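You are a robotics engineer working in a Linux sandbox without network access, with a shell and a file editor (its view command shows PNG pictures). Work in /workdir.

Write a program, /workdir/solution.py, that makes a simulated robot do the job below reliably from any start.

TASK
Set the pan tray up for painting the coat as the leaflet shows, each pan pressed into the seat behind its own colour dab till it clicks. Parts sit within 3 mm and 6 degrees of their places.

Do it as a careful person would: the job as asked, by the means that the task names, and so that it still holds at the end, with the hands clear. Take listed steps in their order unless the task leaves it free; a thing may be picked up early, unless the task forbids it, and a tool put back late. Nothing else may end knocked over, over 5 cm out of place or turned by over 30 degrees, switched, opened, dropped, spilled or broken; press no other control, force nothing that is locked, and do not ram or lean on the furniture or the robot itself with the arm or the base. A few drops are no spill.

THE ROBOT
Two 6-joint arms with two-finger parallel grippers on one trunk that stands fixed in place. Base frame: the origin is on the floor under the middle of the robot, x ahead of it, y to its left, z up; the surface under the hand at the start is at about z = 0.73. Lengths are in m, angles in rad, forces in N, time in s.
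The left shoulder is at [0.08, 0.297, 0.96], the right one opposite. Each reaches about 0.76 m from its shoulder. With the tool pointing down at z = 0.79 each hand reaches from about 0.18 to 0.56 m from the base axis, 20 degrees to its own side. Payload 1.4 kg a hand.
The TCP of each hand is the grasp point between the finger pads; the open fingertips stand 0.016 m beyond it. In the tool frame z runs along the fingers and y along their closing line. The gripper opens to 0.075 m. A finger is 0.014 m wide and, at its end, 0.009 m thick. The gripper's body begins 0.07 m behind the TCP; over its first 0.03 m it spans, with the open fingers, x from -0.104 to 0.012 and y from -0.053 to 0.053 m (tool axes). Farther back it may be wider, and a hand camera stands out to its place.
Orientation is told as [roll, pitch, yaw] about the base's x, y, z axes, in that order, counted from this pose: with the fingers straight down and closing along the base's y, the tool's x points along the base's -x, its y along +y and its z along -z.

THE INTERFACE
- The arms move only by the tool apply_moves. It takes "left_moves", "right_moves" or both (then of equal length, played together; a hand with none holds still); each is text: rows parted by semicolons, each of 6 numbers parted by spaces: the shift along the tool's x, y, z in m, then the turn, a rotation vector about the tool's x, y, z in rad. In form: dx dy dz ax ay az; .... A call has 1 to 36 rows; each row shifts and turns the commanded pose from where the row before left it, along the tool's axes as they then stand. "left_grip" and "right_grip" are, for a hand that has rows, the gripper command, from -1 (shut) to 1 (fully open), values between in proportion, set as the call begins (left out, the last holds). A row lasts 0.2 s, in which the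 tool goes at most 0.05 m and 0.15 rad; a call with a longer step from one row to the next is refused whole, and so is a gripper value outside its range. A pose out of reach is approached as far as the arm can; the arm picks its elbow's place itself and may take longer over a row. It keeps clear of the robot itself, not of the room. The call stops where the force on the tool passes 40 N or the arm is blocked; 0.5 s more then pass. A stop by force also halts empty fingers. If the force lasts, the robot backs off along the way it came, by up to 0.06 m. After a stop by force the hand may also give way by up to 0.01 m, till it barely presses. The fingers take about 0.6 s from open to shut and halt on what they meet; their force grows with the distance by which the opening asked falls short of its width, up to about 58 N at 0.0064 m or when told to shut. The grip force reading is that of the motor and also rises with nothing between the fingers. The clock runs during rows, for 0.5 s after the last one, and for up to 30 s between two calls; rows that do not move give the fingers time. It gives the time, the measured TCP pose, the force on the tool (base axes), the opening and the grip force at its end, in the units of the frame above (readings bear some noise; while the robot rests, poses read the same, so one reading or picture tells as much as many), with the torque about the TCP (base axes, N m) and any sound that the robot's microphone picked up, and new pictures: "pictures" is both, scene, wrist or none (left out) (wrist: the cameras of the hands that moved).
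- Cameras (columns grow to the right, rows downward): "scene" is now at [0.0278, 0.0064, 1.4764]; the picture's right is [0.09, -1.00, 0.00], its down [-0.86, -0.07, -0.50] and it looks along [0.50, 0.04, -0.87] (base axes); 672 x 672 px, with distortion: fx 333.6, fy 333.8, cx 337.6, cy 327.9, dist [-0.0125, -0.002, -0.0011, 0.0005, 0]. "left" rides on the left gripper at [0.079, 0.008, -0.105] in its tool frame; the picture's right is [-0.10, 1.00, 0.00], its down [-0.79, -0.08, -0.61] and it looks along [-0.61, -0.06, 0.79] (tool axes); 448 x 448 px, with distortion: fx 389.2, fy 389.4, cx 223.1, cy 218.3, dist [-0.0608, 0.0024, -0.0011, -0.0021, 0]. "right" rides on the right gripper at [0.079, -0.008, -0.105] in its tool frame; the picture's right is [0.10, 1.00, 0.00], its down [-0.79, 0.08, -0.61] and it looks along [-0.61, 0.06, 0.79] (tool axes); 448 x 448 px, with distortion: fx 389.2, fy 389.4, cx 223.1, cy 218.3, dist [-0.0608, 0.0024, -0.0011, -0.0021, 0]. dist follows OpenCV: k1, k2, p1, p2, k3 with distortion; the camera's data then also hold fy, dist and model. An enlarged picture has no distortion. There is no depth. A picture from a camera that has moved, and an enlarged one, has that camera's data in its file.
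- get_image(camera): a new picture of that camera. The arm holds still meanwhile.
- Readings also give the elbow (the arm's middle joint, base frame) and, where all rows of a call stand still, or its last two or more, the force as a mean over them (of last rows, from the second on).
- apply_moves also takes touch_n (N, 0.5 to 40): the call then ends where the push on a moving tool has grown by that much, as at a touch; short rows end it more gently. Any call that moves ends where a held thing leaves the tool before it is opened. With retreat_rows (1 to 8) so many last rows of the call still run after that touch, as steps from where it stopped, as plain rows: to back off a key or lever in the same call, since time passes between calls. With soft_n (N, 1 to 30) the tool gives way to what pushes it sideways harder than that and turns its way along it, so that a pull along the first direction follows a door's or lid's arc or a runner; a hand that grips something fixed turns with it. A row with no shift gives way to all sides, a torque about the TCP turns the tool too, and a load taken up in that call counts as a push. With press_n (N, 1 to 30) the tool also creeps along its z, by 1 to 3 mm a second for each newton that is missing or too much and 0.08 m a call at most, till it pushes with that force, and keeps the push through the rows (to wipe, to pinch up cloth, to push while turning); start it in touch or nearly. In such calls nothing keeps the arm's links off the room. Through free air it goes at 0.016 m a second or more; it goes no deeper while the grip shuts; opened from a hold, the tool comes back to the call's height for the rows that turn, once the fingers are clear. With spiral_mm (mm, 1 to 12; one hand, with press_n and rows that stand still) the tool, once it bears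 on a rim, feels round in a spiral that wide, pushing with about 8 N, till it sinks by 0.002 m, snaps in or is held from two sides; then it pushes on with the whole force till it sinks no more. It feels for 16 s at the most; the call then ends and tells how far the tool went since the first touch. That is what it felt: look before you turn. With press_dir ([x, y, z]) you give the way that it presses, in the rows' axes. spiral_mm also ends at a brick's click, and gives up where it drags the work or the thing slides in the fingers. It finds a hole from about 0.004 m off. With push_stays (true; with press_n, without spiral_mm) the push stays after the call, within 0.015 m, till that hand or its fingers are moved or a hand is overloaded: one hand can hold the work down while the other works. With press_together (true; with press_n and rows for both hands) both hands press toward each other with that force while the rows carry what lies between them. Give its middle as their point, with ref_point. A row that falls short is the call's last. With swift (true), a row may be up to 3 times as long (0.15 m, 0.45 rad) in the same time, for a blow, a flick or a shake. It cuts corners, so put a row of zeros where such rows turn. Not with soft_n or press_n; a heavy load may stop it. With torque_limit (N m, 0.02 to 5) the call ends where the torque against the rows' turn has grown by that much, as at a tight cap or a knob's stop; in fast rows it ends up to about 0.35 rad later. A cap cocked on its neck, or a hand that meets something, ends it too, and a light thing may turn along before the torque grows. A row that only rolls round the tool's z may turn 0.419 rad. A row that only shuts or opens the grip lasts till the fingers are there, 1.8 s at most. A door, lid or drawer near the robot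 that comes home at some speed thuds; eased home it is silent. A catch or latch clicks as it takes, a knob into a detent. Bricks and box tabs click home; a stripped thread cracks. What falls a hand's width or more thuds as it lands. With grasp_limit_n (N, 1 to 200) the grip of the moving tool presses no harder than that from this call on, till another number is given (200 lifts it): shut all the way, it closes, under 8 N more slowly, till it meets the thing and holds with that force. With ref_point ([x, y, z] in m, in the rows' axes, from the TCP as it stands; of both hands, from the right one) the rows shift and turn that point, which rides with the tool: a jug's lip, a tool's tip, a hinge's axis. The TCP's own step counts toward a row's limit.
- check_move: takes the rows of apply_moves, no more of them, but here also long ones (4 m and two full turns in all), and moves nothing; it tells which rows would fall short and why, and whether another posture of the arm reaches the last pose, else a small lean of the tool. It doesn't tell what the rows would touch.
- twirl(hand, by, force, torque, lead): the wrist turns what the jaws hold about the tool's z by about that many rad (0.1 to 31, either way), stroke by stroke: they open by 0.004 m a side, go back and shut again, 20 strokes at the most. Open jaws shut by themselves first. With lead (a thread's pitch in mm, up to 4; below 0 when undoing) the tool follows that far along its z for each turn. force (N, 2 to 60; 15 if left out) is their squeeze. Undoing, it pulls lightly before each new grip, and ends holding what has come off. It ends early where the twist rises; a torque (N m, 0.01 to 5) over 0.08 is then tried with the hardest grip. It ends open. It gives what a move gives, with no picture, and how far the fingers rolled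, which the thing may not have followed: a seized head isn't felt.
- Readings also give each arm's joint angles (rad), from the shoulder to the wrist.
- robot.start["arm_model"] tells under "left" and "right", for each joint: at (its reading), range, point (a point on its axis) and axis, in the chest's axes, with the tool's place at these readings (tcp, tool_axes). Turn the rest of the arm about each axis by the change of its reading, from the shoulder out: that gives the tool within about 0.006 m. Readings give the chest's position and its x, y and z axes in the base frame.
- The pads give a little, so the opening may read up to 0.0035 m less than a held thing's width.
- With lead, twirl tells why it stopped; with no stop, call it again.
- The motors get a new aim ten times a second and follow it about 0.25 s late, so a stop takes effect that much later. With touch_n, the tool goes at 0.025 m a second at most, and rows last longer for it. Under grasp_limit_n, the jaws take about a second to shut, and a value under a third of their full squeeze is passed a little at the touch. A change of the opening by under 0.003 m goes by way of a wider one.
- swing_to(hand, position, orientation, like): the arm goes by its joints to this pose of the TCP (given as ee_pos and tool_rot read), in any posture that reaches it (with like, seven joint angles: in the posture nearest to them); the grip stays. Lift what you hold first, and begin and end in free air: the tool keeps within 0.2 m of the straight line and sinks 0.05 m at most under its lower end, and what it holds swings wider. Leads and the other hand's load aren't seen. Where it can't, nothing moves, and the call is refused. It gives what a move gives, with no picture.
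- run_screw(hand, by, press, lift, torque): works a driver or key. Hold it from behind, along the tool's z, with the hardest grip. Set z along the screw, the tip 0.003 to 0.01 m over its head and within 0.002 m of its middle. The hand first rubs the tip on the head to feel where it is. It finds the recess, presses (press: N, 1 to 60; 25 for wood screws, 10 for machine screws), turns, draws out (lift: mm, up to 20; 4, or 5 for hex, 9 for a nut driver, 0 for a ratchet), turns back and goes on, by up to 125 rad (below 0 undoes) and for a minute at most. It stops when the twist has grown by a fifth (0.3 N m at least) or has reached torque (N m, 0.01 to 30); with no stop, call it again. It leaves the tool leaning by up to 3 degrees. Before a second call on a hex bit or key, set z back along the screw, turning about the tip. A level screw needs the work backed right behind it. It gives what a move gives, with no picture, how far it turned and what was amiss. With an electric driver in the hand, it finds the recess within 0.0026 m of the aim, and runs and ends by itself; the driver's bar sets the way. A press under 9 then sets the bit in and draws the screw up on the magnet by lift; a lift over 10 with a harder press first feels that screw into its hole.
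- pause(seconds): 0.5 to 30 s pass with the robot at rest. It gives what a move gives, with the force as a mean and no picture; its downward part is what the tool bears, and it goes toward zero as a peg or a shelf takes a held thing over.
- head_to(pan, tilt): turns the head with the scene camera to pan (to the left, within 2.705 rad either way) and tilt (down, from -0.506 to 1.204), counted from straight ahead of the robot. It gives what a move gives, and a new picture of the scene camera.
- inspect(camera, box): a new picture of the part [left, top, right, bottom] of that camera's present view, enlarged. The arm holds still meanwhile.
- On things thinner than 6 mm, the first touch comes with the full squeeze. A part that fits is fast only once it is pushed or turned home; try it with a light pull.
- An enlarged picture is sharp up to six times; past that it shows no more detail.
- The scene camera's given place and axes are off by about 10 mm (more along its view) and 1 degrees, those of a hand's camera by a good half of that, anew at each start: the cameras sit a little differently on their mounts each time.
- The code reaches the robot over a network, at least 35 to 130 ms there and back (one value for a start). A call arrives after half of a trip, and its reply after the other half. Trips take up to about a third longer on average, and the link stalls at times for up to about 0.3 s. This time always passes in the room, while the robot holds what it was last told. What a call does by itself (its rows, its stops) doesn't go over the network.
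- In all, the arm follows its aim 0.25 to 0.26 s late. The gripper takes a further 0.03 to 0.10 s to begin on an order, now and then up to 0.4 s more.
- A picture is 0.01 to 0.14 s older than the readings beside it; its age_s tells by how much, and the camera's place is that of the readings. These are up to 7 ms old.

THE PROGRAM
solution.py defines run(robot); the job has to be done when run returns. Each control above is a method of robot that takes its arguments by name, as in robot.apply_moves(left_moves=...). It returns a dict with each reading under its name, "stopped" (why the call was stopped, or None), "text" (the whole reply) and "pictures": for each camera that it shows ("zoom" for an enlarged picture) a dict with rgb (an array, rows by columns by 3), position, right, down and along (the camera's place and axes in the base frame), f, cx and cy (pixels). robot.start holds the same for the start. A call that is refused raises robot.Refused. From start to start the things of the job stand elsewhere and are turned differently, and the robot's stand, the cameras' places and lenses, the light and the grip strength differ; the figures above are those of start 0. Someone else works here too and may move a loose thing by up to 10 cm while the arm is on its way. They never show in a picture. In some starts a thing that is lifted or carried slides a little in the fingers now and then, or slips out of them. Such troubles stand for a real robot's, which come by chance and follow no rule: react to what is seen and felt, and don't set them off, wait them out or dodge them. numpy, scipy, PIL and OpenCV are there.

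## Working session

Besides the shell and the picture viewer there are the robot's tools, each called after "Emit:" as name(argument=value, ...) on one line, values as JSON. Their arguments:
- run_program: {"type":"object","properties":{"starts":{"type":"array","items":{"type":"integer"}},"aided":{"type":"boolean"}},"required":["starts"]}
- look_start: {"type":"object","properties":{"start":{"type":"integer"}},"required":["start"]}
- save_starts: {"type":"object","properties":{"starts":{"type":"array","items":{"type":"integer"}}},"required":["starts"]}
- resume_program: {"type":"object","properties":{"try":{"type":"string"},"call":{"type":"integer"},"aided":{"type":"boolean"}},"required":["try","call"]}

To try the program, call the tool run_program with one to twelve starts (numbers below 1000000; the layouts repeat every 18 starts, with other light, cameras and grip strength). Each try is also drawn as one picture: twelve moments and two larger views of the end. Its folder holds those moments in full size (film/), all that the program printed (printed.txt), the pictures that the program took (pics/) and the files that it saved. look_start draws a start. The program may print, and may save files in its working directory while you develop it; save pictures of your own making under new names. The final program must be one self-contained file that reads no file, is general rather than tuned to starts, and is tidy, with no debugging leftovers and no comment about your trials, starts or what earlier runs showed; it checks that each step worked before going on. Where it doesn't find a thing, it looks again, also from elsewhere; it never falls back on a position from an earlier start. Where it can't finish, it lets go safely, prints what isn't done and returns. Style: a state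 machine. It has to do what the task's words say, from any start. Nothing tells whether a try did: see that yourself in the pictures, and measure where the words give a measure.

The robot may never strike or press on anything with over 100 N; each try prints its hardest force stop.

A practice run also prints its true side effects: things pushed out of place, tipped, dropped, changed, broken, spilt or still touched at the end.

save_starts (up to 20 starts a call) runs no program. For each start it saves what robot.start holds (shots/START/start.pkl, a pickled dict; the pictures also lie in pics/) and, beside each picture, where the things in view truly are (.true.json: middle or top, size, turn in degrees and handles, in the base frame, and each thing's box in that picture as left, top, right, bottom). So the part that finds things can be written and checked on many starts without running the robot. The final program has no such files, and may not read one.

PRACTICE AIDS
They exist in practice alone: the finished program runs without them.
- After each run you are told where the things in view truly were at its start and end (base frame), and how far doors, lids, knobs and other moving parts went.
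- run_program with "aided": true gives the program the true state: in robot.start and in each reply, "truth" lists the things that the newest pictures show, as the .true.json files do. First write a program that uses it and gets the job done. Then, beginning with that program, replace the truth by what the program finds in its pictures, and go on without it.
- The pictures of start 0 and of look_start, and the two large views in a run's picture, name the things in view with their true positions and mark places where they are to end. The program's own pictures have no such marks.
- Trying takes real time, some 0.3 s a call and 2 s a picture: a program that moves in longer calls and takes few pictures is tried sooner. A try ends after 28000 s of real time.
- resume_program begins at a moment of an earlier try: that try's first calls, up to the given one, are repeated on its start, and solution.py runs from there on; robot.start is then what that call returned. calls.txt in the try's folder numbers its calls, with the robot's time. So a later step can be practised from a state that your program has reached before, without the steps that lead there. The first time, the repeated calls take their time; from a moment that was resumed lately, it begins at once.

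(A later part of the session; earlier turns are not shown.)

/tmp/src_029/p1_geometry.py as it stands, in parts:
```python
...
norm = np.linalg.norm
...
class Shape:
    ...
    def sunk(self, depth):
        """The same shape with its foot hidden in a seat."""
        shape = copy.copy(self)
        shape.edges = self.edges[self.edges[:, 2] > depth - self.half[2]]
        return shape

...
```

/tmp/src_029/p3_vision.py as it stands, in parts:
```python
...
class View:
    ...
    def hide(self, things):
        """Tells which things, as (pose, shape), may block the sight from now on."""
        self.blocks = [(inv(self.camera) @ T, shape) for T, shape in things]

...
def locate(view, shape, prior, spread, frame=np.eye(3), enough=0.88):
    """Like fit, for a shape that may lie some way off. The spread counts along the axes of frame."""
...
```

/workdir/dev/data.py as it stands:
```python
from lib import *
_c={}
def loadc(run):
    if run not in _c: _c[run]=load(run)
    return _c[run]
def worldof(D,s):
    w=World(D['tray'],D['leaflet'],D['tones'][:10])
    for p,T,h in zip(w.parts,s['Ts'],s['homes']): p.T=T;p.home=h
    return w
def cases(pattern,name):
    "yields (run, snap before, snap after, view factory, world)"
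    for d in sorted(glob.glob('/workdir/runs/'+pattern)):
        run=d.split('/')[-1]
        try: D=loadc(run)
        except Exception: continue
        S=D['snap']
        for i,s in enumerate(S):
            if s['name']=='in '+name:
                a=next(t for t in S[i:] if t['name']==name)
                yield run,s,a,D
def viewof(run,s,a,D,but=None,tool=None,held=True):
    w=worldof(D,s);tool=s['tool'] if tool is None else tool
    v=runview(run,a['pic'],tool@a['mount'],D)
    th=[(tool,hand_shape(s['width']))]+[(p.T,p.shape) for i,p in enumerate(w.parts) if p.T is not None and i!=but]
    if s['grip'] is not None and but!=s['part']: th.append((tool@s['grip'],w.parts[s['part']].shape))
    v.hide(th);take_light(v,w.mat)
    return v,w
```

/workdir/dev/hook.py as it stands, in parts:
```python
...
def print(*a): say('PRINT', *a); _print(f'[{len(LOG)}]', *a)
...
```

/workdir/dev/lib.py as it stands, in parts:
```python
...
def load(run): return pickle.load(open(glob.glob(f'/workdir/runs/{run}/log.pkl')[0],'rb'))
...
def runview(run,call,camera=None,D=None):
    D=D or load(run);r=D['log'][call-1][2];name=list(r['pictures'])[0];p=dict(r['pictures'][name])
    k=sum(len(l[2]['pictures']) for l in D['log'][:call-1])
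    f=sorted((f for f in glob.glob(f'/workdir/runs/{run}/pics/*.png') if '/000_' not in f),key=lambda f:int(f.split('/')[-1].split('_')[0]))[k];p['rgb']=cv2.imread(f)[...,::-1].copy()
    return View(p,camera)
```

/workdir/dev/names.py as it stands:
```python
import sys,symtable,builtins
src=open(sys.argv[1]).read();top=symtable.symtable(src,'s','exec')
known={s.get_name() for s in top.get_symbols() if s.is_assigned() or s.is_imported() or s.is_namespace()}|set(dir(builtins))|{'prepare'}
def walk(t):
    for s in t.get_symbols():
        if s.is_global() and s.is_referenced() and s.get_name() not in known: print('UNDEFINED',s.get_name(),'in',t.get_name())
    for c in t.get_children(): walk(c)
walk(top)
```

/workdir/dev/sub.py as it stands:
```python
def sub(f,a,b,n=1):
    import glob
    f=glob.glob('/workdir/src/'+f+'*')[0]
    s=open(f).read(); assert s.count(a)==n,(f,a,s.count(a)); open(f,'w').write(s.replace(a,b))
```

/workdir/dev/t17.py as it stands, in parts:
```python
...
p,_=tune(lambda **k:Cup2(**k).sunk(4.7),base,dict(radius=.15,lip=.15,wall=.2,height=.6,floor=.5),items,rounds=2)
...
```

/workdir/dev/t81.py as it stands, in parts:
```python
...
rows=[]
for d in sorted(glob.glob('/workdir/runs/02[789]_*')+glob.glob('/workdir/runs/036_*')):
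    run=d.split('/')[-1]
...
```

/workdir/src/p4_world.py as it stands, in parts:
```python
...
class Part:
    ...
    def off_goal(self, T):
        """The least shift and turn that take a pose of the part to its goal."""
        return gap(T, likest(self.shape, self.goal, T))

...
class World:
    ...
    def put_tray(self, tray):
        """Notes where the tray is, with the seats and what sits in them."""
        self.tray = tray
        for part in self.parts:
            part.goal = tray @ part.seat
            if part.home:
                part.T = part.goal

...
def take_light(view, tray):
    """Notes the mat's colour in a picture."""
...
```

```bash
cd /workdir/dev; python3 - <<'EOF'
from sub import sub
sub('p5','''    points = []
    for z in (16, 12, 8, 3, -3, -9, -15, -24, -34, -45, -57, -70):
        back, thick = np.interp(-z, (-16, -8, 15, 70), (-7, -9, -28, -80)), np.interp(-z, (15, 70), (9, 29))
        points += [(x, side * (opening / 2 + out), z, max(0, -z / 20)) for side in (1, -1) for out in (0, thick)
                   for x in np.linspace(back, 7 if z > 10 else 8.5, 4)]
''','''    points = [(x, side * (opening / 2 + out), z, max(0, -z / 20)) for z, back, thick in FINGER for side in (1, -1)
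              for out in (0, thick) for x in np.linspace(back, 7 if z > 10 else 8.5, int(3.5 - back / 12))]
''')
sub('p5','''DOWN = np.diag''','''# A finger widens in steps: its place along the tool's z, how far back it reaches along x, and its thickness.
FINGER = [(16, -7, 9), (10, -9, 9), (4.3, -31.5, 10), (-3, -31.5, 10), (-10.7, -45, 17), (-18, -45, 18),
          (-25, -59, 20), (-40, -73, 24), (-55, -87, 29)]
DOWN = np.diag''')
EOF
OMP_NUM_THREADS=1 timeout 550 python3 t5.py 1 2 3 4 12 > /tmp/plan_new.txt 2>&1; diff <(sed 's/ t[0-9]*$//' /tmp/plan_old.txt) <(sed 's/ t[0-9]*$//' /tmp/plan_new.txt) -y -W 210
```

```text
L 1 [550.  30.]												L 1 [550.  30.]
   0: [l c21.2 w34/48 lean 20 slack 41,62 via [400.  10.]] [l c14.1 w24/38 lean 30 slack 63,33]		   0: [l c21.2 w34/48 lean 20 slack 41,62 via [400.  10.]] [l c14.1 w24/38 lean 30 slack 63,33]
   1: [l c15.6 w24/38 lean 30 slack 39,19]							      |	   1: [l c15.9 w24/38 lean 30 slack 39,20]
   2: [l c25.2 w24/38 lean 40 slack 45,44]							      |	   2: [l c26.4 w24/38 lean 40 slack 45,44]
   3: [l c25.5 w24/38 lean 40 slack 45,25]							      |	   3: [l c26.7 w24/38 lean 40 slack 45,25]
   4: [l c30.1 w24/38 lean 0 slack 32,52 via [400. 170.]] [r c26.8 w24/38 lean 40 slack 54,17]	      |	   4: [l c31.1 w24/38 lean 0 slack 32,52 via [400. 170.]] [r c28.1 w24/38 lean 40 slack 54,16]
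   8: [l c14.7 w24/38 lean 30 slack 32,41]							      |	   8: [l c15.0 w24/38 lean 30 slack 33,41]
   9: [l c15.6 w24/38 lean 30 slack 77,19]							      |	   9: [l c15.9 w24/38 lean 30 slack 77,20]
   10: [r c14.4 w38/52 lean 30 slack 71,12]								   10: [r c14.4 w38/52 lean 30 slack 71,12]
   11: [r c22.8 w4/26 lean 40 slack 20,36 via [400.  10.]] [r c5.3 w38/52 lean 20 slack 65,21]		   11: [r c22.8 w4/26 lean 40 slack 20,36 via [400.  10.]] [r c5.3 w38/52 lean 20 slack 65,21]
   13: [l c25.3 w8/19 lean 51 slack 17,39]							      |	   13: [l c27.0 w8/21 lean 46 slack 2,39]
  t 20.0											      |	  t 22.7
L 2 [500. 130.]												L 2 [500. 130.]
   10: [r c14.9 w38/52 lean 0 slack 36,43 via [350.  10.]] [l c10.2 w38/52 lean 30 slack 58,41]		   10: [r c14.9 w38/52 lean 0 slack 36,43 via [350.  10.]] [l c10.2 w38/52 lean 30 slack 58,41]
   13: [r c19.4 w8/22 lean 45 slack 10,58 via [350. 170.]] [l c0.9 w8/22 lean 0 slack 55,40]		   13: [r c19.4 w8/22 lean 45 slack 10,58 via [350. 170.]] [l c0.9 w8/22 lean 0 slack 55,40]
  t 8.7												      |	  t 9.2
L 3 [550.  80.]												L 3 [550.  80.]
   0: [l c14.0 w24/38 lean 30 slack 53,47]								   0: [l c14.0 w24/38 lean 30 slack 53,47]
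   1: [l c14.7 w24/38 lean 30 slack 37,37]							      |	   1: [l c15.0 w24/38 lean 30 slack 37,37]
   2: [l c15.1 w24/38 lean 30 slack 37,24]							      |	   2: [l c15.4 w24/38 lean 30 slack 36,25]
   3: [l c19.6 w24/38 lean 30 slack 59,10]								   3: [l c19.6 w24/38 lean 30 slack 59,10]
   4: [l c25.3 w24/38 lean 40 slack 45,32]							      |	   4: [l c26.5 w24/38 lean 40 slack 45,32]
   8: [l c14.7 w24/38 lean 30 slack 26,65]							      |	   8: [l c15.1 w24/38 lean 30 slack 27,65]
   9: [l c14.6 w24/38 lean 30 slack 77,48]							      |	   9: [l c14.6 w24/38 lean 20 slack 57,8]
   10: [r c19.5 w38/52 lean 40 slack 57,32]								   10: [r c19.5 w38/52 lean 40 slack 57,32]
   11: [r c20.4 w38/52 lean 40 slack 14,79]								   11: [r c20.4 w38/52 lean 40 slack 14,79]
   13: [r c5.8 w8/22 lean 0 slack 18,30 via [400.   0.]] [l c1.3 w8/22 lean 0 slack 37,26]		   13: [r c5.8 w8/22 lean 0 slack 18,30 via [400.   0.]] [l c1.3 w8/22 lean 0 slack 37,26]
  t 8.2												      |	  t 8.7
L 4 [550. -20.]												L 4 [550. -20.]
   0: [l c16.1 w24/38 lean 30 slack 77,15]								   0: [l c16.1 w24/38 lean 30 slack 77,15]
   1: [l c25.2 w24/38 lean 40 slack 48,37]							      |	   1: [l c26.4 w24/38 lean 40 slack 48,37]
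   2: [l c26.3 w24/38 lean 40 slack 46,18]							      |	   2: [l c27.6 w24/38 lean 40 slack 46,18]
   3: [l c29.0 w24/38 lean 0 slack 34,51 via [400. 160.]] [r c25.7 w24/38 lean 40 slack 61,23]	      |	   3: [l c30.2 w24/38 lean 0 slack 34,51 via [400. 160.]] [r c26.9 w24/38 lean 40 slack 61,23]
   4: [l c28.7 w24/38 lean 0 slack 26,51 via [400. 160.]] [r c25.2 w24/38 lean 40 slack 61,42]	      |	   4: [l c29.8 w24/38 lean 0 slack 26,51 via [400. 160.]] [r c26.4 w24/38 lean 40 slack 61,42]
   7: [l c14.7 w24/38 lean 30 slack 36,34]							      |	   7: [l c15.1 w24/38 lean 30 slack 36,34]
   8: [l c18.8 w24/38 lean 30 slack 18,11]							      |	   8: [l c18.9 w24/38 lean 30 slack 19,12]
   9: [l c16.0 w34/48 lean 0 slack 16,41 via [400.  80.]] [r c9.5 w24/38 lean 20 slack 56,18]		   9: [l c16.0 w34/48 lean 0 slack 16,41 via [400.  80.]] [r c9.5 w24/38 lean 20 slack 56,18]
   11: [r c16.7 w38/52 lean 40 slack 23,59 via [400.   0.]] [r c3.9 w38/52 lean 10 slack 35,15]		   11: [r c16.7 w38/52 lean 40 slack 23,59 via [400.   0.]] [r c3.9 w38/52 lean 10 slack 35,15]
  t 12.7											      |	  t 14.7
L 12 [350.  30.]											L 12 [350.  30.]
   1: [l c10.9 w24/38 lean 20 slack 44,38 via [485. 270.]] [l c3.3 w34/48 lean 0 slack 36,41]	      |	   1: [l c11.8 w24/38 lean 20 slack 44,37 via [485. 270.]] [l c3.3 w34/48 lean 0 slack 36,41]
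  t 7.7												      |	  t 8.5
```

```bash
cd /workdir/dev; cat > t82.py <<'EOF'
from data import *
np.set_printoptions(suppress=True,precision=1,linewidth=220)
for d in sorted(glob.glob('/workdir/runs/036_*')):
    run=d.split('/')[-1]; D=load(run)
    s=[s for s in D['snap'] if s['name']=='survey'][-1]
    w=worldof(D,s); w.put_tray(s['tray'])
    k=[i for i,(n,a,r) in enumerate(D['log']) if n=='inspect'][-2]
    v=runview(run,k+1,None,D); v.camera=D['mend']@v.told; take_light(v,w.mat)
    o=run[-3:]
    for i in (10,11,12):
        part=w.parts[i]
        v.hide([(p.T,p.shape) for p in w.parts if p is not part])
        look=part.look.sunk(part.depth)
        T,sup,_=locate(v,look,part.T,(4,4,.3,1,1,3),enough=.7)
        T2,sup2,_=locate(v,look,part.T,(1.5,1.5,1.5,6,6,3))
        o+=f' | {sup:.2f} {norm(part.off_goal(T)[:2]):.1f}; {sup2:.2f} {-part.off_goal(T2)[:5]}'
    print(o,flush=True)
EOF
OMP_NUM_THREADS=1 python3 t82.py
```

```text
136 | 0.86 1.2; 0.87 [0.8 0.2 0.5 0.  0. ] | 0.81 1.1; 0.82 [ 0.7 -0.   0.6 -0.3 -1.7] | 0.92 0.7; 0.92 [0.6 0.1 0.1 0.4 0.6]
137 | 0.88 1.5; 0.88 [ 0.9 -0.   0.8  0.1  0.3] | 0.85 1.4; 0.86 [ 0.9 -0.1  0.7  0.   0.2] | 0.94 1.2; 0.85 [-0.3 -0.2  0.4 -0.4 -3.5]
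138 | 0.84 0.4; 0.84 [ 0.2  0.3  0.2  0.2 -0.2] | 0.92 0.7; 0.91 [0.5 0.3 0.4 0.7 0.4] | 0.90 0.2; 0.89 [-0.2  0.2  0.4  0.1 -1.3]
139 | 0.72 1.1; 0.80 [ 1.5  0.9  0.8  6.9 -6.5] | 0.82 1.1; 0.82 [ 0.6 -0.5  0.5  0.1 -0.2] | 0.88 0.5; 0.84 [-0.6  0.2  0.1  0.2 -4. ]
140 | 0.84 1.0; 0.84 [ 0.5  0.6  0.4 -0.2  0.7] | 0.81 0.8; 0.81 [ 0.5 -0.4  0.3 -0.   0.6] | 0.92 0.9; 0.80 [-0.6 -0.4  0.2 -0.8 -3.8]
141 | 0.87 1.7; 0.87 [ 1.  -0.5  0.8  0.1  0.5] | 0.83 1.5; 0.84 [ 1.  -0.3  0.7  0.3  0.2] | 0.93 1.3; 0.88 [-0.5 -0.7  0.2 -1.6 -3.2]
142 | 0.89 1.0; 0.88 [0.6 0.3 0.4 0.1 0.6] | 0.81 0.8; 0.80 [ 0.4  0.7  0.1 -0.   0.2] | 0.82 0.9; 0.81 [-0.7 -0.3  0.1 -2.8 -2.9]
143 | 0.88 0.3; 0.88 [ 0.3  0.1  0.1 -0.   0. ] | 0.86 0.5; 0.86 [ 0.2  0.5  0.  -0.1  0. ] | 0.79 0.4; 0.86 [-0.6  0.3  0.1 -1.  -3.8]
144 | 0.86 0.8; 0.87 [0.5 0.4 0.4 0.4 0. ] | 0.80 1.0; 0.80 [ 0.7 -0.1  0.5  0.1 -0.1] | 0.86 0.5; 0.86 [ 0.4  0.2 -0.1  0.8  0.8]
145 | 0.89 2.1; 0.90 [ 1.2 -0.2  1.   0.9  0.2] | 0.85 1.2; 0.85 [ 0.8  0.5  0.4 -0.   0.1] | 0.85 1.5; 0.88 [-0.  -0.1  0.5 -0.2 -3.6]
146 | 0.88 1.3; 0.89 [ 0.8 -0.1  0.6  0.8 -0.9] | 0.85 0.9; 0.85 [0.6 0.1 0.4 0.1 0. ] | 0.93 0.9; 0.93 [ 0.4 -0.8  0.1  0.7  0.5]
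147 | 0.86 1.4; 0.87 [ 0.7  0.2  0.7 -0.   0.3] | 0.82 1.2; 0.82 [0.7 0.4 0.6 0.2 0.3] | 0.78 1.0; 0.86 [-0.4  0.3  0.3  0.3 -3.6]
```

```bash
cd /workdir; ls; wc -l src/*.py; cat build.sh; ls runs | tail -20
```

```text
__pycache__
build.sh
dev
pics
runs
shots
solution.py
src
start0
  222 src/p1_geometry.py
  121 src/p2_shapes.py
  267 src/p3_vision.py
  321 src/p4_world.py
  249 src/p5_arm.py
  169 src/p6_plan.py
  519 src/p7_job.py
 1868 total
#!/bin/bash
# build.sh [final | extra-file]
cd /workdir
if [ "$1" = final ]; then cat src/p*.py > solution.py; else cat src/p*.py dev/hook.py $1 > solution.py; fi
OMP_NUM_THREADS=1 python3 solution.py && python3 dev/names.py solution.py && wc -l solution.py
030_start129
031_start129
032_start132
033_start132
034_start7
035_start7
036_start136
036_start137
036_start138
036_start139
036_start140
036_start141
036_start142
036_start143
036_start144
036_start145
036_start146
036_start147
037_start7
038_start7
```

```bash
cd /workdir; cat src/p4*.py
```

```text
# ------------------------------------------------------------------------------- the work place

TIPS = np.array([pose()] + [pose(turn=axis * angle) for axis in circle((0, 0, 0), 1, 12) for angle in range(4, 33, 4)])


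class Part:
    """A loose thing: how it looks, where it lies (T, None while unknown) and where it belongs."""

    def __init__(self, name, shape, tone, seat, depth):
        self.name, self.shape, self.tone = name, shape, np.array(tone)
        self.look = BLANK_PAN if shape is PAN and unlike(self.tone, np.array(WHITE)) < 1.5 else shape
        self.seat = seat                    # its place in the tray's frame
        self.goal = None                    # and in the world
        self.depth = depth                  # how far it sinks past the rim of its seat
        self.bulk = shape.bulk() * ((1, 0, 1) if shape is BRUSH else 1)
        self.T = None
        self.home = False
        self.clicked = self.fast = False    # a pan: whether it has clicked in, and no catch has let go since
        self.jarred = False                 # whether a catch has let go with the hand close by
        self.crooked = 0                    # how far it looked turned from its goal
        self.tries = self.relays = 0
        self.failed = []                    # (arm, tool pose) of the holds that did not work
        self.sought = []                    # the places where a hand's camera did not find it
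        self.post = None                    # (arm, tool pose) from which it was seen in its seat

    def off_goal(self, T):
        """The least shift and turn that take a pose of the part to its goal."""
        return gap(T, likest(self.shape, self.goal, T))

    def sits(self, T, leeway=1):
        """Whether a pose of the part is that in its seat, as near as a camera tells."""
        off = self.off_goal(T) / leeway
        return norm(off[:2]) < 1.8 and abs(off[2]) < 2.8 and norm(off[3:]) < 3.8


def likest(shape, T, other):
    """Among the poses that look the same as T, the one turned least from another."""
    if shape.round or shape is BRUSH:
        turn = (inv(T) @ other)[:3, :3]
        a, b = (0, 1) if shape.round else (1, 2)
        return T @ spin(shape.axis, np.degrees(np.arctan2(turn[b, a] - turn[a, b], turn[a, a] + turn[b, b])))
    return max((T @ same for same in shape.same), key=lambda S: np.sum(S[:3, :3] * other[:3, :3]))


def levelled(shape, T):
    """The nearest pose in which a shape lies flat."""
    if shape is BRUSH:
        return pose(T[:3, 3], Z * np.degrees(np.arctan2(T[1, 0], T[0, 0])))
    up = T[2, :3]
    if shape.round:
        flat = Z * np.sign(up[2]) if abs(up[2]) > 0.7 else up * (1, 1, 0)
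    else:
        flat = np.where(abs(up) == abs(up).max(), up, 0)
    turn = Rotation.align_vectors([Z], [T[:3, :3] @ flat / norm(flat)])[0]
    return pose(T[:3, 3], turn.as_matrix() @ T[:3, :3])


def attitudes(shape, tumbled):
    """The turns in which a search tries a shape."""
    if shape is BRUSH:
        return [] if tumbled else [spin(Z, yaw) for yaw in range(2, 362, 4)]
    if shape.round and not tumbled:
        return [pose()] + [spin(Z, yaw) @ spin(X, 20) for yaw in range(0, 360, 45)]
    return [spin(Z, yaw) @ stance for stance in (shape.stances[1:] if tumbled else shape.stances[:1])
            for yaw in range(0, 360 if abs(stance[2, 2]) < 0.5 else 1 if shape.round else 180, 15)]


class World:
    """The tray, the leaflet and the parts, as the cameras have found them."""

    def __init__(self, tray, leaflet, dabs):
        self.mat, self.tray, self.leaflet = tray, None, leaflet

        def part(name, shape, tone, place, floor, depth, yaw=0):
            return Part(name, shape, tone, pose((*place, floor + shape.half[2]), Z * yaw), depth)

        self.parts = [part(f"pan {k % 5 + 1} of the {('back', 'front')[k // 5]} row", PAN, dab, seat, PLATE, 3.5)
                      for k, (seat, dab) in enumerate(zip(SEATS, dabs))]
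        self.parts += [part(f"{name} dipper", DIPPER, STEEL, ring, PLATE, 4.7)
                       for name, ring in zip(("back", "front"), RINGS)]
        self.rest = part("brush rest", REST, BLACK, SLOT, PLATE, 5.6)
        self.parts += [part("mixing dish", DISH, TEAL, RINGS[2], PLATE, 4.7), self.rest]
        self.parts += [part(f"{name} brush", BRUSH, tone, (SLOT[0] + side * NOTCH, BRUSH_MIDDLE),
                            PLATE + NOTCH_FLOOR, 5, 90)
                       for name, tone, side in (("blue", BLUE, 1), ("yellow", YELLOW, -1))]
        self.put_tray(tray)

    def put_tray(self, tray):
        """Notes where the tray is, with the seats and what sits in them."""
        self.tray = tray
        for part in self.parts:
            part.goal = tray @ part.seat
            if part.home:
                part.T = part.goal

    def floor(self, points):
        """The height of the table, the mat or the tray under some points."""
        heights = np.full(len(points), -MAT_THICKNESS)
        for frame, blocks in ((self.mat, ON_MAT), (self.tray, ON_TRAY)):
            x, y, _ = apply(inv(frame), points).T
            for middle_x, middle_y, half_x, half_y, top in blocks:
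                heights[(abs(x - middle_x) <= half_x) & (abs(y - middle_y) <= half_y) & (heights < top)] = top
        return MAT_TOP + heights

    def obstacles(self, but=None):
        """All that a hand must keep clear of, as (pose, half size, whether round); table and mat come first."""
        found = [(frame @ pose((x, y, top - 50)), (half_x, half_y, 50), False)
                 for frame, blocks in ((self.mat, ON_MAT + POSTS), (self.tray, ON_TRAY))
                 for x, y, half_x, half_y, top in blocks]
        found += [(part.T, part.shape.half, part.shape.round)
                  for part in self.parts if part is not but and part.T is not None]
        found += [(self.leaflet @ pose((30, 0, 150)), (35, 215, 160), False),
                  (self.leaflet @ spin(Y, -LEAFLET_SLANT) @ pose((100, 0, 75)), (35, 215, 75), False),  # its stand
                  (self.mat @ pose((430, 740, 200)), (300, 300, 600), False),       # the shelf
                  (pose((0, 0, 825)), (ROBOT_FRONT, 430, 17), False)]
        return found + [(pose((60, y, 930)), (62, 62, 90), True) for y in (-300, 300)]

    def misfit(self, view, part, T):
        """How little the colour seen at a pose is that of the part."""
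        spots = apply(T, part.shape.skin)
        spots = spots[view.shows(spots)]
        if len(spots) < 3:
            return 1.0
        tone, eye = view.tones(view.colour(spots)), view.camera[:3, 3] - T[:3, 3]
        if part.shape is PAN and eye @ T[:3, 2] < 0.13 * norm(eye):         # its paint does not show
            return 0.7 + unlike(tone, np.array(WHITE) - (0.3, 0, 0, 0)) / 2
        return unlike(tone, part.tone)

    def rise(self, part, T, footprint=1.0):
        """How far a pose, or each of a stack, must go up for the part to just touch what is under it."""
        under, points = apply(T, footprint * part.bulk), apply(T, part.bulk)
        return (self.floor(under.reshape(-1, 3)).reshape(under.shape[:-1]) - points[..., 2]).max(-1)

    def uneven(self, part, T):
        """Whether a part at this pose lies on or near a step, where it may be tipped."""
        return np.ptp(self.floor(apply(T, 1.2 * part.bulk))) > 0

    def on_tray(self, T):
        return (abs((inv(self.tray) @ T)[:2, 3]) < TRAY.half[:2] + 10).all()

    def laid(self, part, T):
        """A pose put down on what is under it, and levelled unless it is plainly tipped."""
        flat = levelled(part.shape, T)
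        T = flat if part.shape is BRUSH or norm(gap(T, flat)[3:]) < 6 else T
        return raised(T, self.rise(part, T, 0.85))

    def settle(self, view, part, T, thorough):
        """Fits a pose near T in which the part lies level or tipped over an edge: (pose, support)."""
        results = []
        for tipping in (False, True):
            S, sight = T, T[:3, 3] - view.camera[:3, 3]
            for reaches in ((4, 3, 2), (2, 1.5)):
                S = levelled(part.shape, S)
                if tipping:
                    tips = pose(S[:3, 3]) @ TIPS @ pose(turn=S[:3, :3])
                    S = tips[self.rise(part, tips).argmin()]
                footprint = 1 if tipping or part.shape is BRUSH else 0.2
                for _ in range(3):
                    S = pose(0.8 * sight * self.rise(part, S, footprint) / sight[2]) @ S
                lean = 3 if tipping else 0.3
                spread = (4, 4, 0.7, lean, lean, 8)
                S, support, _ = fit([view], part.shape, S, spread, reaches=reaches)
            if thorough:
                S, support, _ = locate(view, part.shape, S, spread)
            results.append((S, support - 0.03 * max(self.rise(part, S, 0.75) - 2, 0)))
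            if part.shape is BRUSH or support < 0.3 or not self.uneven(part, S):
                break
        return max(results, key=lambda result: result[1])

    def sightings(self, view, parts, tumbled):
        """Places in a picture where one of these parts, all of one shape, may lie."""
        shape = parts[0].shape
        tones = [part.tone for part in parts] + ([np.array(WHITE)] if tumbled and shape is PAN else [])
        seen = view.tones(halved(view.smooth))
        tint = np.max([np.exp(-unlike(seen, tone) ** 2 / 2) for tone in tones], axis=0).astype(np.float32) * view.open
        tinted = cv2.erode(tint, np.ones((2, 2))) > 0.5
        turns = [raised(turn, -apply(turn, parts[0].bulk)[:, 2].min()) for turn in attitudes(shape, tumbled)]
        rough = []
        for x, y in itertools.product(range(-150, 400, 150), range(-680, 400, 150)):
            tile = self.mat @ pose((x, y, 0))
            pixels = view.project(apply(tile, corners((-70, -70, 0), (70, 70, 20))))
            (left, top), (right, bottom) = np.clip([pixels.min(0), pixels.max(0)], 0, view.size).astype(int) // 2
            if tinted[top:bottom, left:right].any():
                for turn in turns:
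                    rough += slide(view, shape, tile @ turn, 90, 0, tint, 1 + len(parts) // 2)
        chosen = []
        for _, T in sorted(rough, key=lambda pair: -pair[0]):
            close = sum(norm(T[:3, 3] - other[:3, 3]) < 14 for other in chosen)
            if close < 3 and self.on_table(view, T):
                chosen.append(T)
                if len(chosen) == 3 * len(parts) + 8:
                    break

        def rated(T, thorough):
            T, support = self.settle(view, parts[0], T, thorough)
            merit = slide(view, shape, T, 0, 0, tint)[0][0]
            unlikely = 0.1 * round(tilt(T) / 90)
            return (0.6 * support + 0.7 * merit) * min(1, view.share(shape, T) + 0.2) - unlikely, view, T

        found = [rated(slide(view, shape, T, 6, 0, tint)[0][1], False) for T in chosen]
        best = []
        for quality, _, T in sorted(found, key=lambda item: -item[0]):
            new = all(norm(gap(likest(shape, T, other), other)) > 10 for other in best)
            if new and quality > 0.45 and min(self.misfit(view, part, T) for part in parts) < 3:
                best.append(T)
        return found + [rated(T, True) for T in best[:len(parts) + 2]]

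    def on_table(self, view, T):
        """Whether a pose is on the table, and what shows there is not a drawing on the leaflet."""
        x, y, _ = (inv(self.mat) @ T)[:3, 3]
        place, eye = (inv(self.leaflet) @ np.array([T, view.camera]))[:, :3, 3]
        return -230 < x < 480 and y < 440 and not hidden(place[None], eye, [SHEET], 8)[0]

    def follow_tray(self, views):
        """Finds the tray again, in case that it has been shifted."""
        tries = [self.tray] + [T for yaw in range(-20, 21, 4) for _, T in slide(views[0], TRAY, self.tray @ spin(Z, yaw), 120, 0)]
        T, support, _ = max((fit(views, TRAY, T, (5, 5, 0.01, 0.01, 0.01, 3)) for T in tries), key=lambda result: result[1])
        if support > 0.5 and norm(gap(self.tray, T)) > 1.5:
            self.put_tray(pose((*T[:2, 3], MAT_TOP), Z * gap(pose(), T)[5]))

    def search(self, views):
        """Looks all over the pictures for the parts whose place is not known."""
        known = [(part.shape, part.T) for part in self.parts if part.T is not None]
        for view, thing in itertools.product(views, [(TRAY, self.tray), (MAT, self.mat), (STANDS, self.mat)] + known):
            view.erase(*thing)
        pans, dippers, others = self.parts[:10], self.parts[10:12], self.parts[12:]
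        for group in [pans] + [[part] for part in others] + [dippers]:
            missing = [part for part in group if part.T is None]
            ways = (False, True) if any(part.tries for part in missing) else (False,) if missing else ()
            found = [item for view in views for tumbled in ways for item in self.sightings(view, missing, tumbled)]
            for enough in (0.72, 0.52):
                self.assign(views, [part for part in missing if part.T is None], found, enough)

    def track(self, views, part):
        """Checks that a part is still at its last place. One that was in its seat is only doubted."""
        views = [view for view in views if view.shows(apply(part.T, part.bulk)).all()]
        for view in views:
            view.hide([(other.T, other.shape) for other in self.parts if other is not part and other.T is not None])
            look = part.look.sunk(part.depth) if part.home else part.look
            T, support, _ = locate(view, look, part.T, (4, 4, 0.3, 1, 1, 3), enough=0.7)
            there = support > SURE and self.misfit(view, part, T) < 2.3
            view.hide([])
            if there and part.home:
                part.home = norm(part.off_goal(T)[:2]) < 2.5
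            elif there:
                part.T = T
            if there:
                return
        if views:
            part.T, part.home = part.T if part.post else None, False

    def assign(self, views, parts, found, enough):
        """Gives each part the sighting that suits it best."""
        taken = [part.T for part in self.parts if part.T is not None]
        distinct = []
        for quality, view, T in sorted(found, key=lambda item: -item[0]):
            suits = [quality - 0.03 * self.misfit(view, part, T) ** 2
                     - 0.1 * sum(norm(T[:2, 3] - place) < 15 for place in part.sought) for part in parts]
            if max(suits, default=0) > enough and all(norm(T[:3, 3] - other[:3, 3]) > 15 for other in taken):
                taken.append(T)
                distinct.append((suits, T))
        worth = np.array([suits for suits, _ in distinct]).reshape(len(distinct), len(parts)) - enough
        for row, column in zip(*linear_sum_assignment(np.maximum(worth, 0), maximize=True)):
            if worth[row, column] > 0:
                parts[column].T = distinct[row][1]
                for view in views:
                    view.erase(parts[column].shape, parts[column].T)


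def find_tray(view):
    """The tray's rough pose from a picture of the whole table."""
    rough = [pair for x in (350, 500) for y in (-100, 50, 200) for yaw in (-8, -4, 0, 4, 8)
             for pair in slide(view, TRAY_ON_MAT, pose((x, y, MAT_TOP), Z * yaw), 100, 0)]
    fits = [fit([view], TRAY_ON_MAT, T, (20, 20, 15, 1.5, 1.5, 4))
            for _, T in sorted(rough, key=lambda pair: -pair[0])[:5]]
    return max(fits, key=lambda result: result[1])[0]


def refine_tray(views, rough):
    """The tray's pose and its support, from enlarged pictures."""
    sight = rough[:3, 3] - views[0].camera[:3, 3]
    places = [rough[:3, 3] + sight * (MAT_TOP + height - rough[2, 3]) / sight[2] for height in range(-40, 41, 10)]
    starts = [pair for place in places for yaw in range(-8, 9, 2)
              for pair in slide(views[0], TRAY, pose(place, Z * yaw), 110, 0)]
    near = [locate(views[0], TRAY, T, (3, 3, 8, 1.2, 1.2, 1), enough=0.92)[0]
            for _, T in sorted(starts, key=lambda pair: -pair[0])[:5]]
    return max((fit(views, TRAY, T, (20, 20, 15, 1.5, 1.5, 2))[:2] for T in near), key=lambda result: result[1])


def take_light(view, tray):
    """Notes the mat's colour in a picture."""
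    spots = apply(tray, np.array([(x, y, 0) for x in range(-165, 160, 15) for y in range(-340, 341, 20)
                                  if abs(x) > 110 or abs(y) > 145]))
    spots = spots[view.shows(spots)]
    if len(spots) > 10:
        view.grey = view.colour(spots)


def find_mount(view, mount, opening):
    """The camera's pose in the tool frame, from the fingers in its picture, or None."""
    hand, tool = hand_shape(opening), view.camera @ inv(mount)
    starts = [T for depth in range(-24, 25, 3) for _, T in slide(view, hand, pose(depth * view.camera[:3, 2]) @ tool, 24)]
    T, support, _ = max((fit([view], hand, T, (5, 5, 5, 0.6, 0.6, 0.6), tool, (8, 6, 4, 3, 2, 1.5)) for T in starts),
                        key=lambda result: result[1])
    return inv(T) @ view.camera if support > 0.8 else None


def find_leaflet(views, tray):
    """The leaflet's pose. The lines printed on it look like the foot of one that stands farther back."""
    rough = [pair for view in views for yaw in np.arange(-14, 15, 1.0)
             for pair in slide(view, LEAFLET, tray @ pose((220, 0, -MAT_THICKNESS), Z * yaw)
                               @ spin(Y, LEAFLET_SLANT), 90, 0, count=2)]
    starts = [T for _, T in sorted(rough, key=lambda pair: -pair[0]) if (inv(tray) @ T)[0, 3] > 175][:12]
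    fits = [fit(views, LEAFLET, T, (10, 10, 0.3, 0.3, 2, 3)) for T in starts]
    return max(fits, key=lambda result: result[1] - 0.002 * max((inv(tray) @ result[0])[0, 3], 220))[0]


def read_dabs(view, tray):
    patch = np.array([(x - DAB_BEFORE_SEAT, y, PLATE) for x in (-1, 0, 1) for y in (-3, 0, 3, 6)])
    return [view.tones(view.colour(apply(tray, patch + (*seat, 0)))) for seat in SEATS]
```

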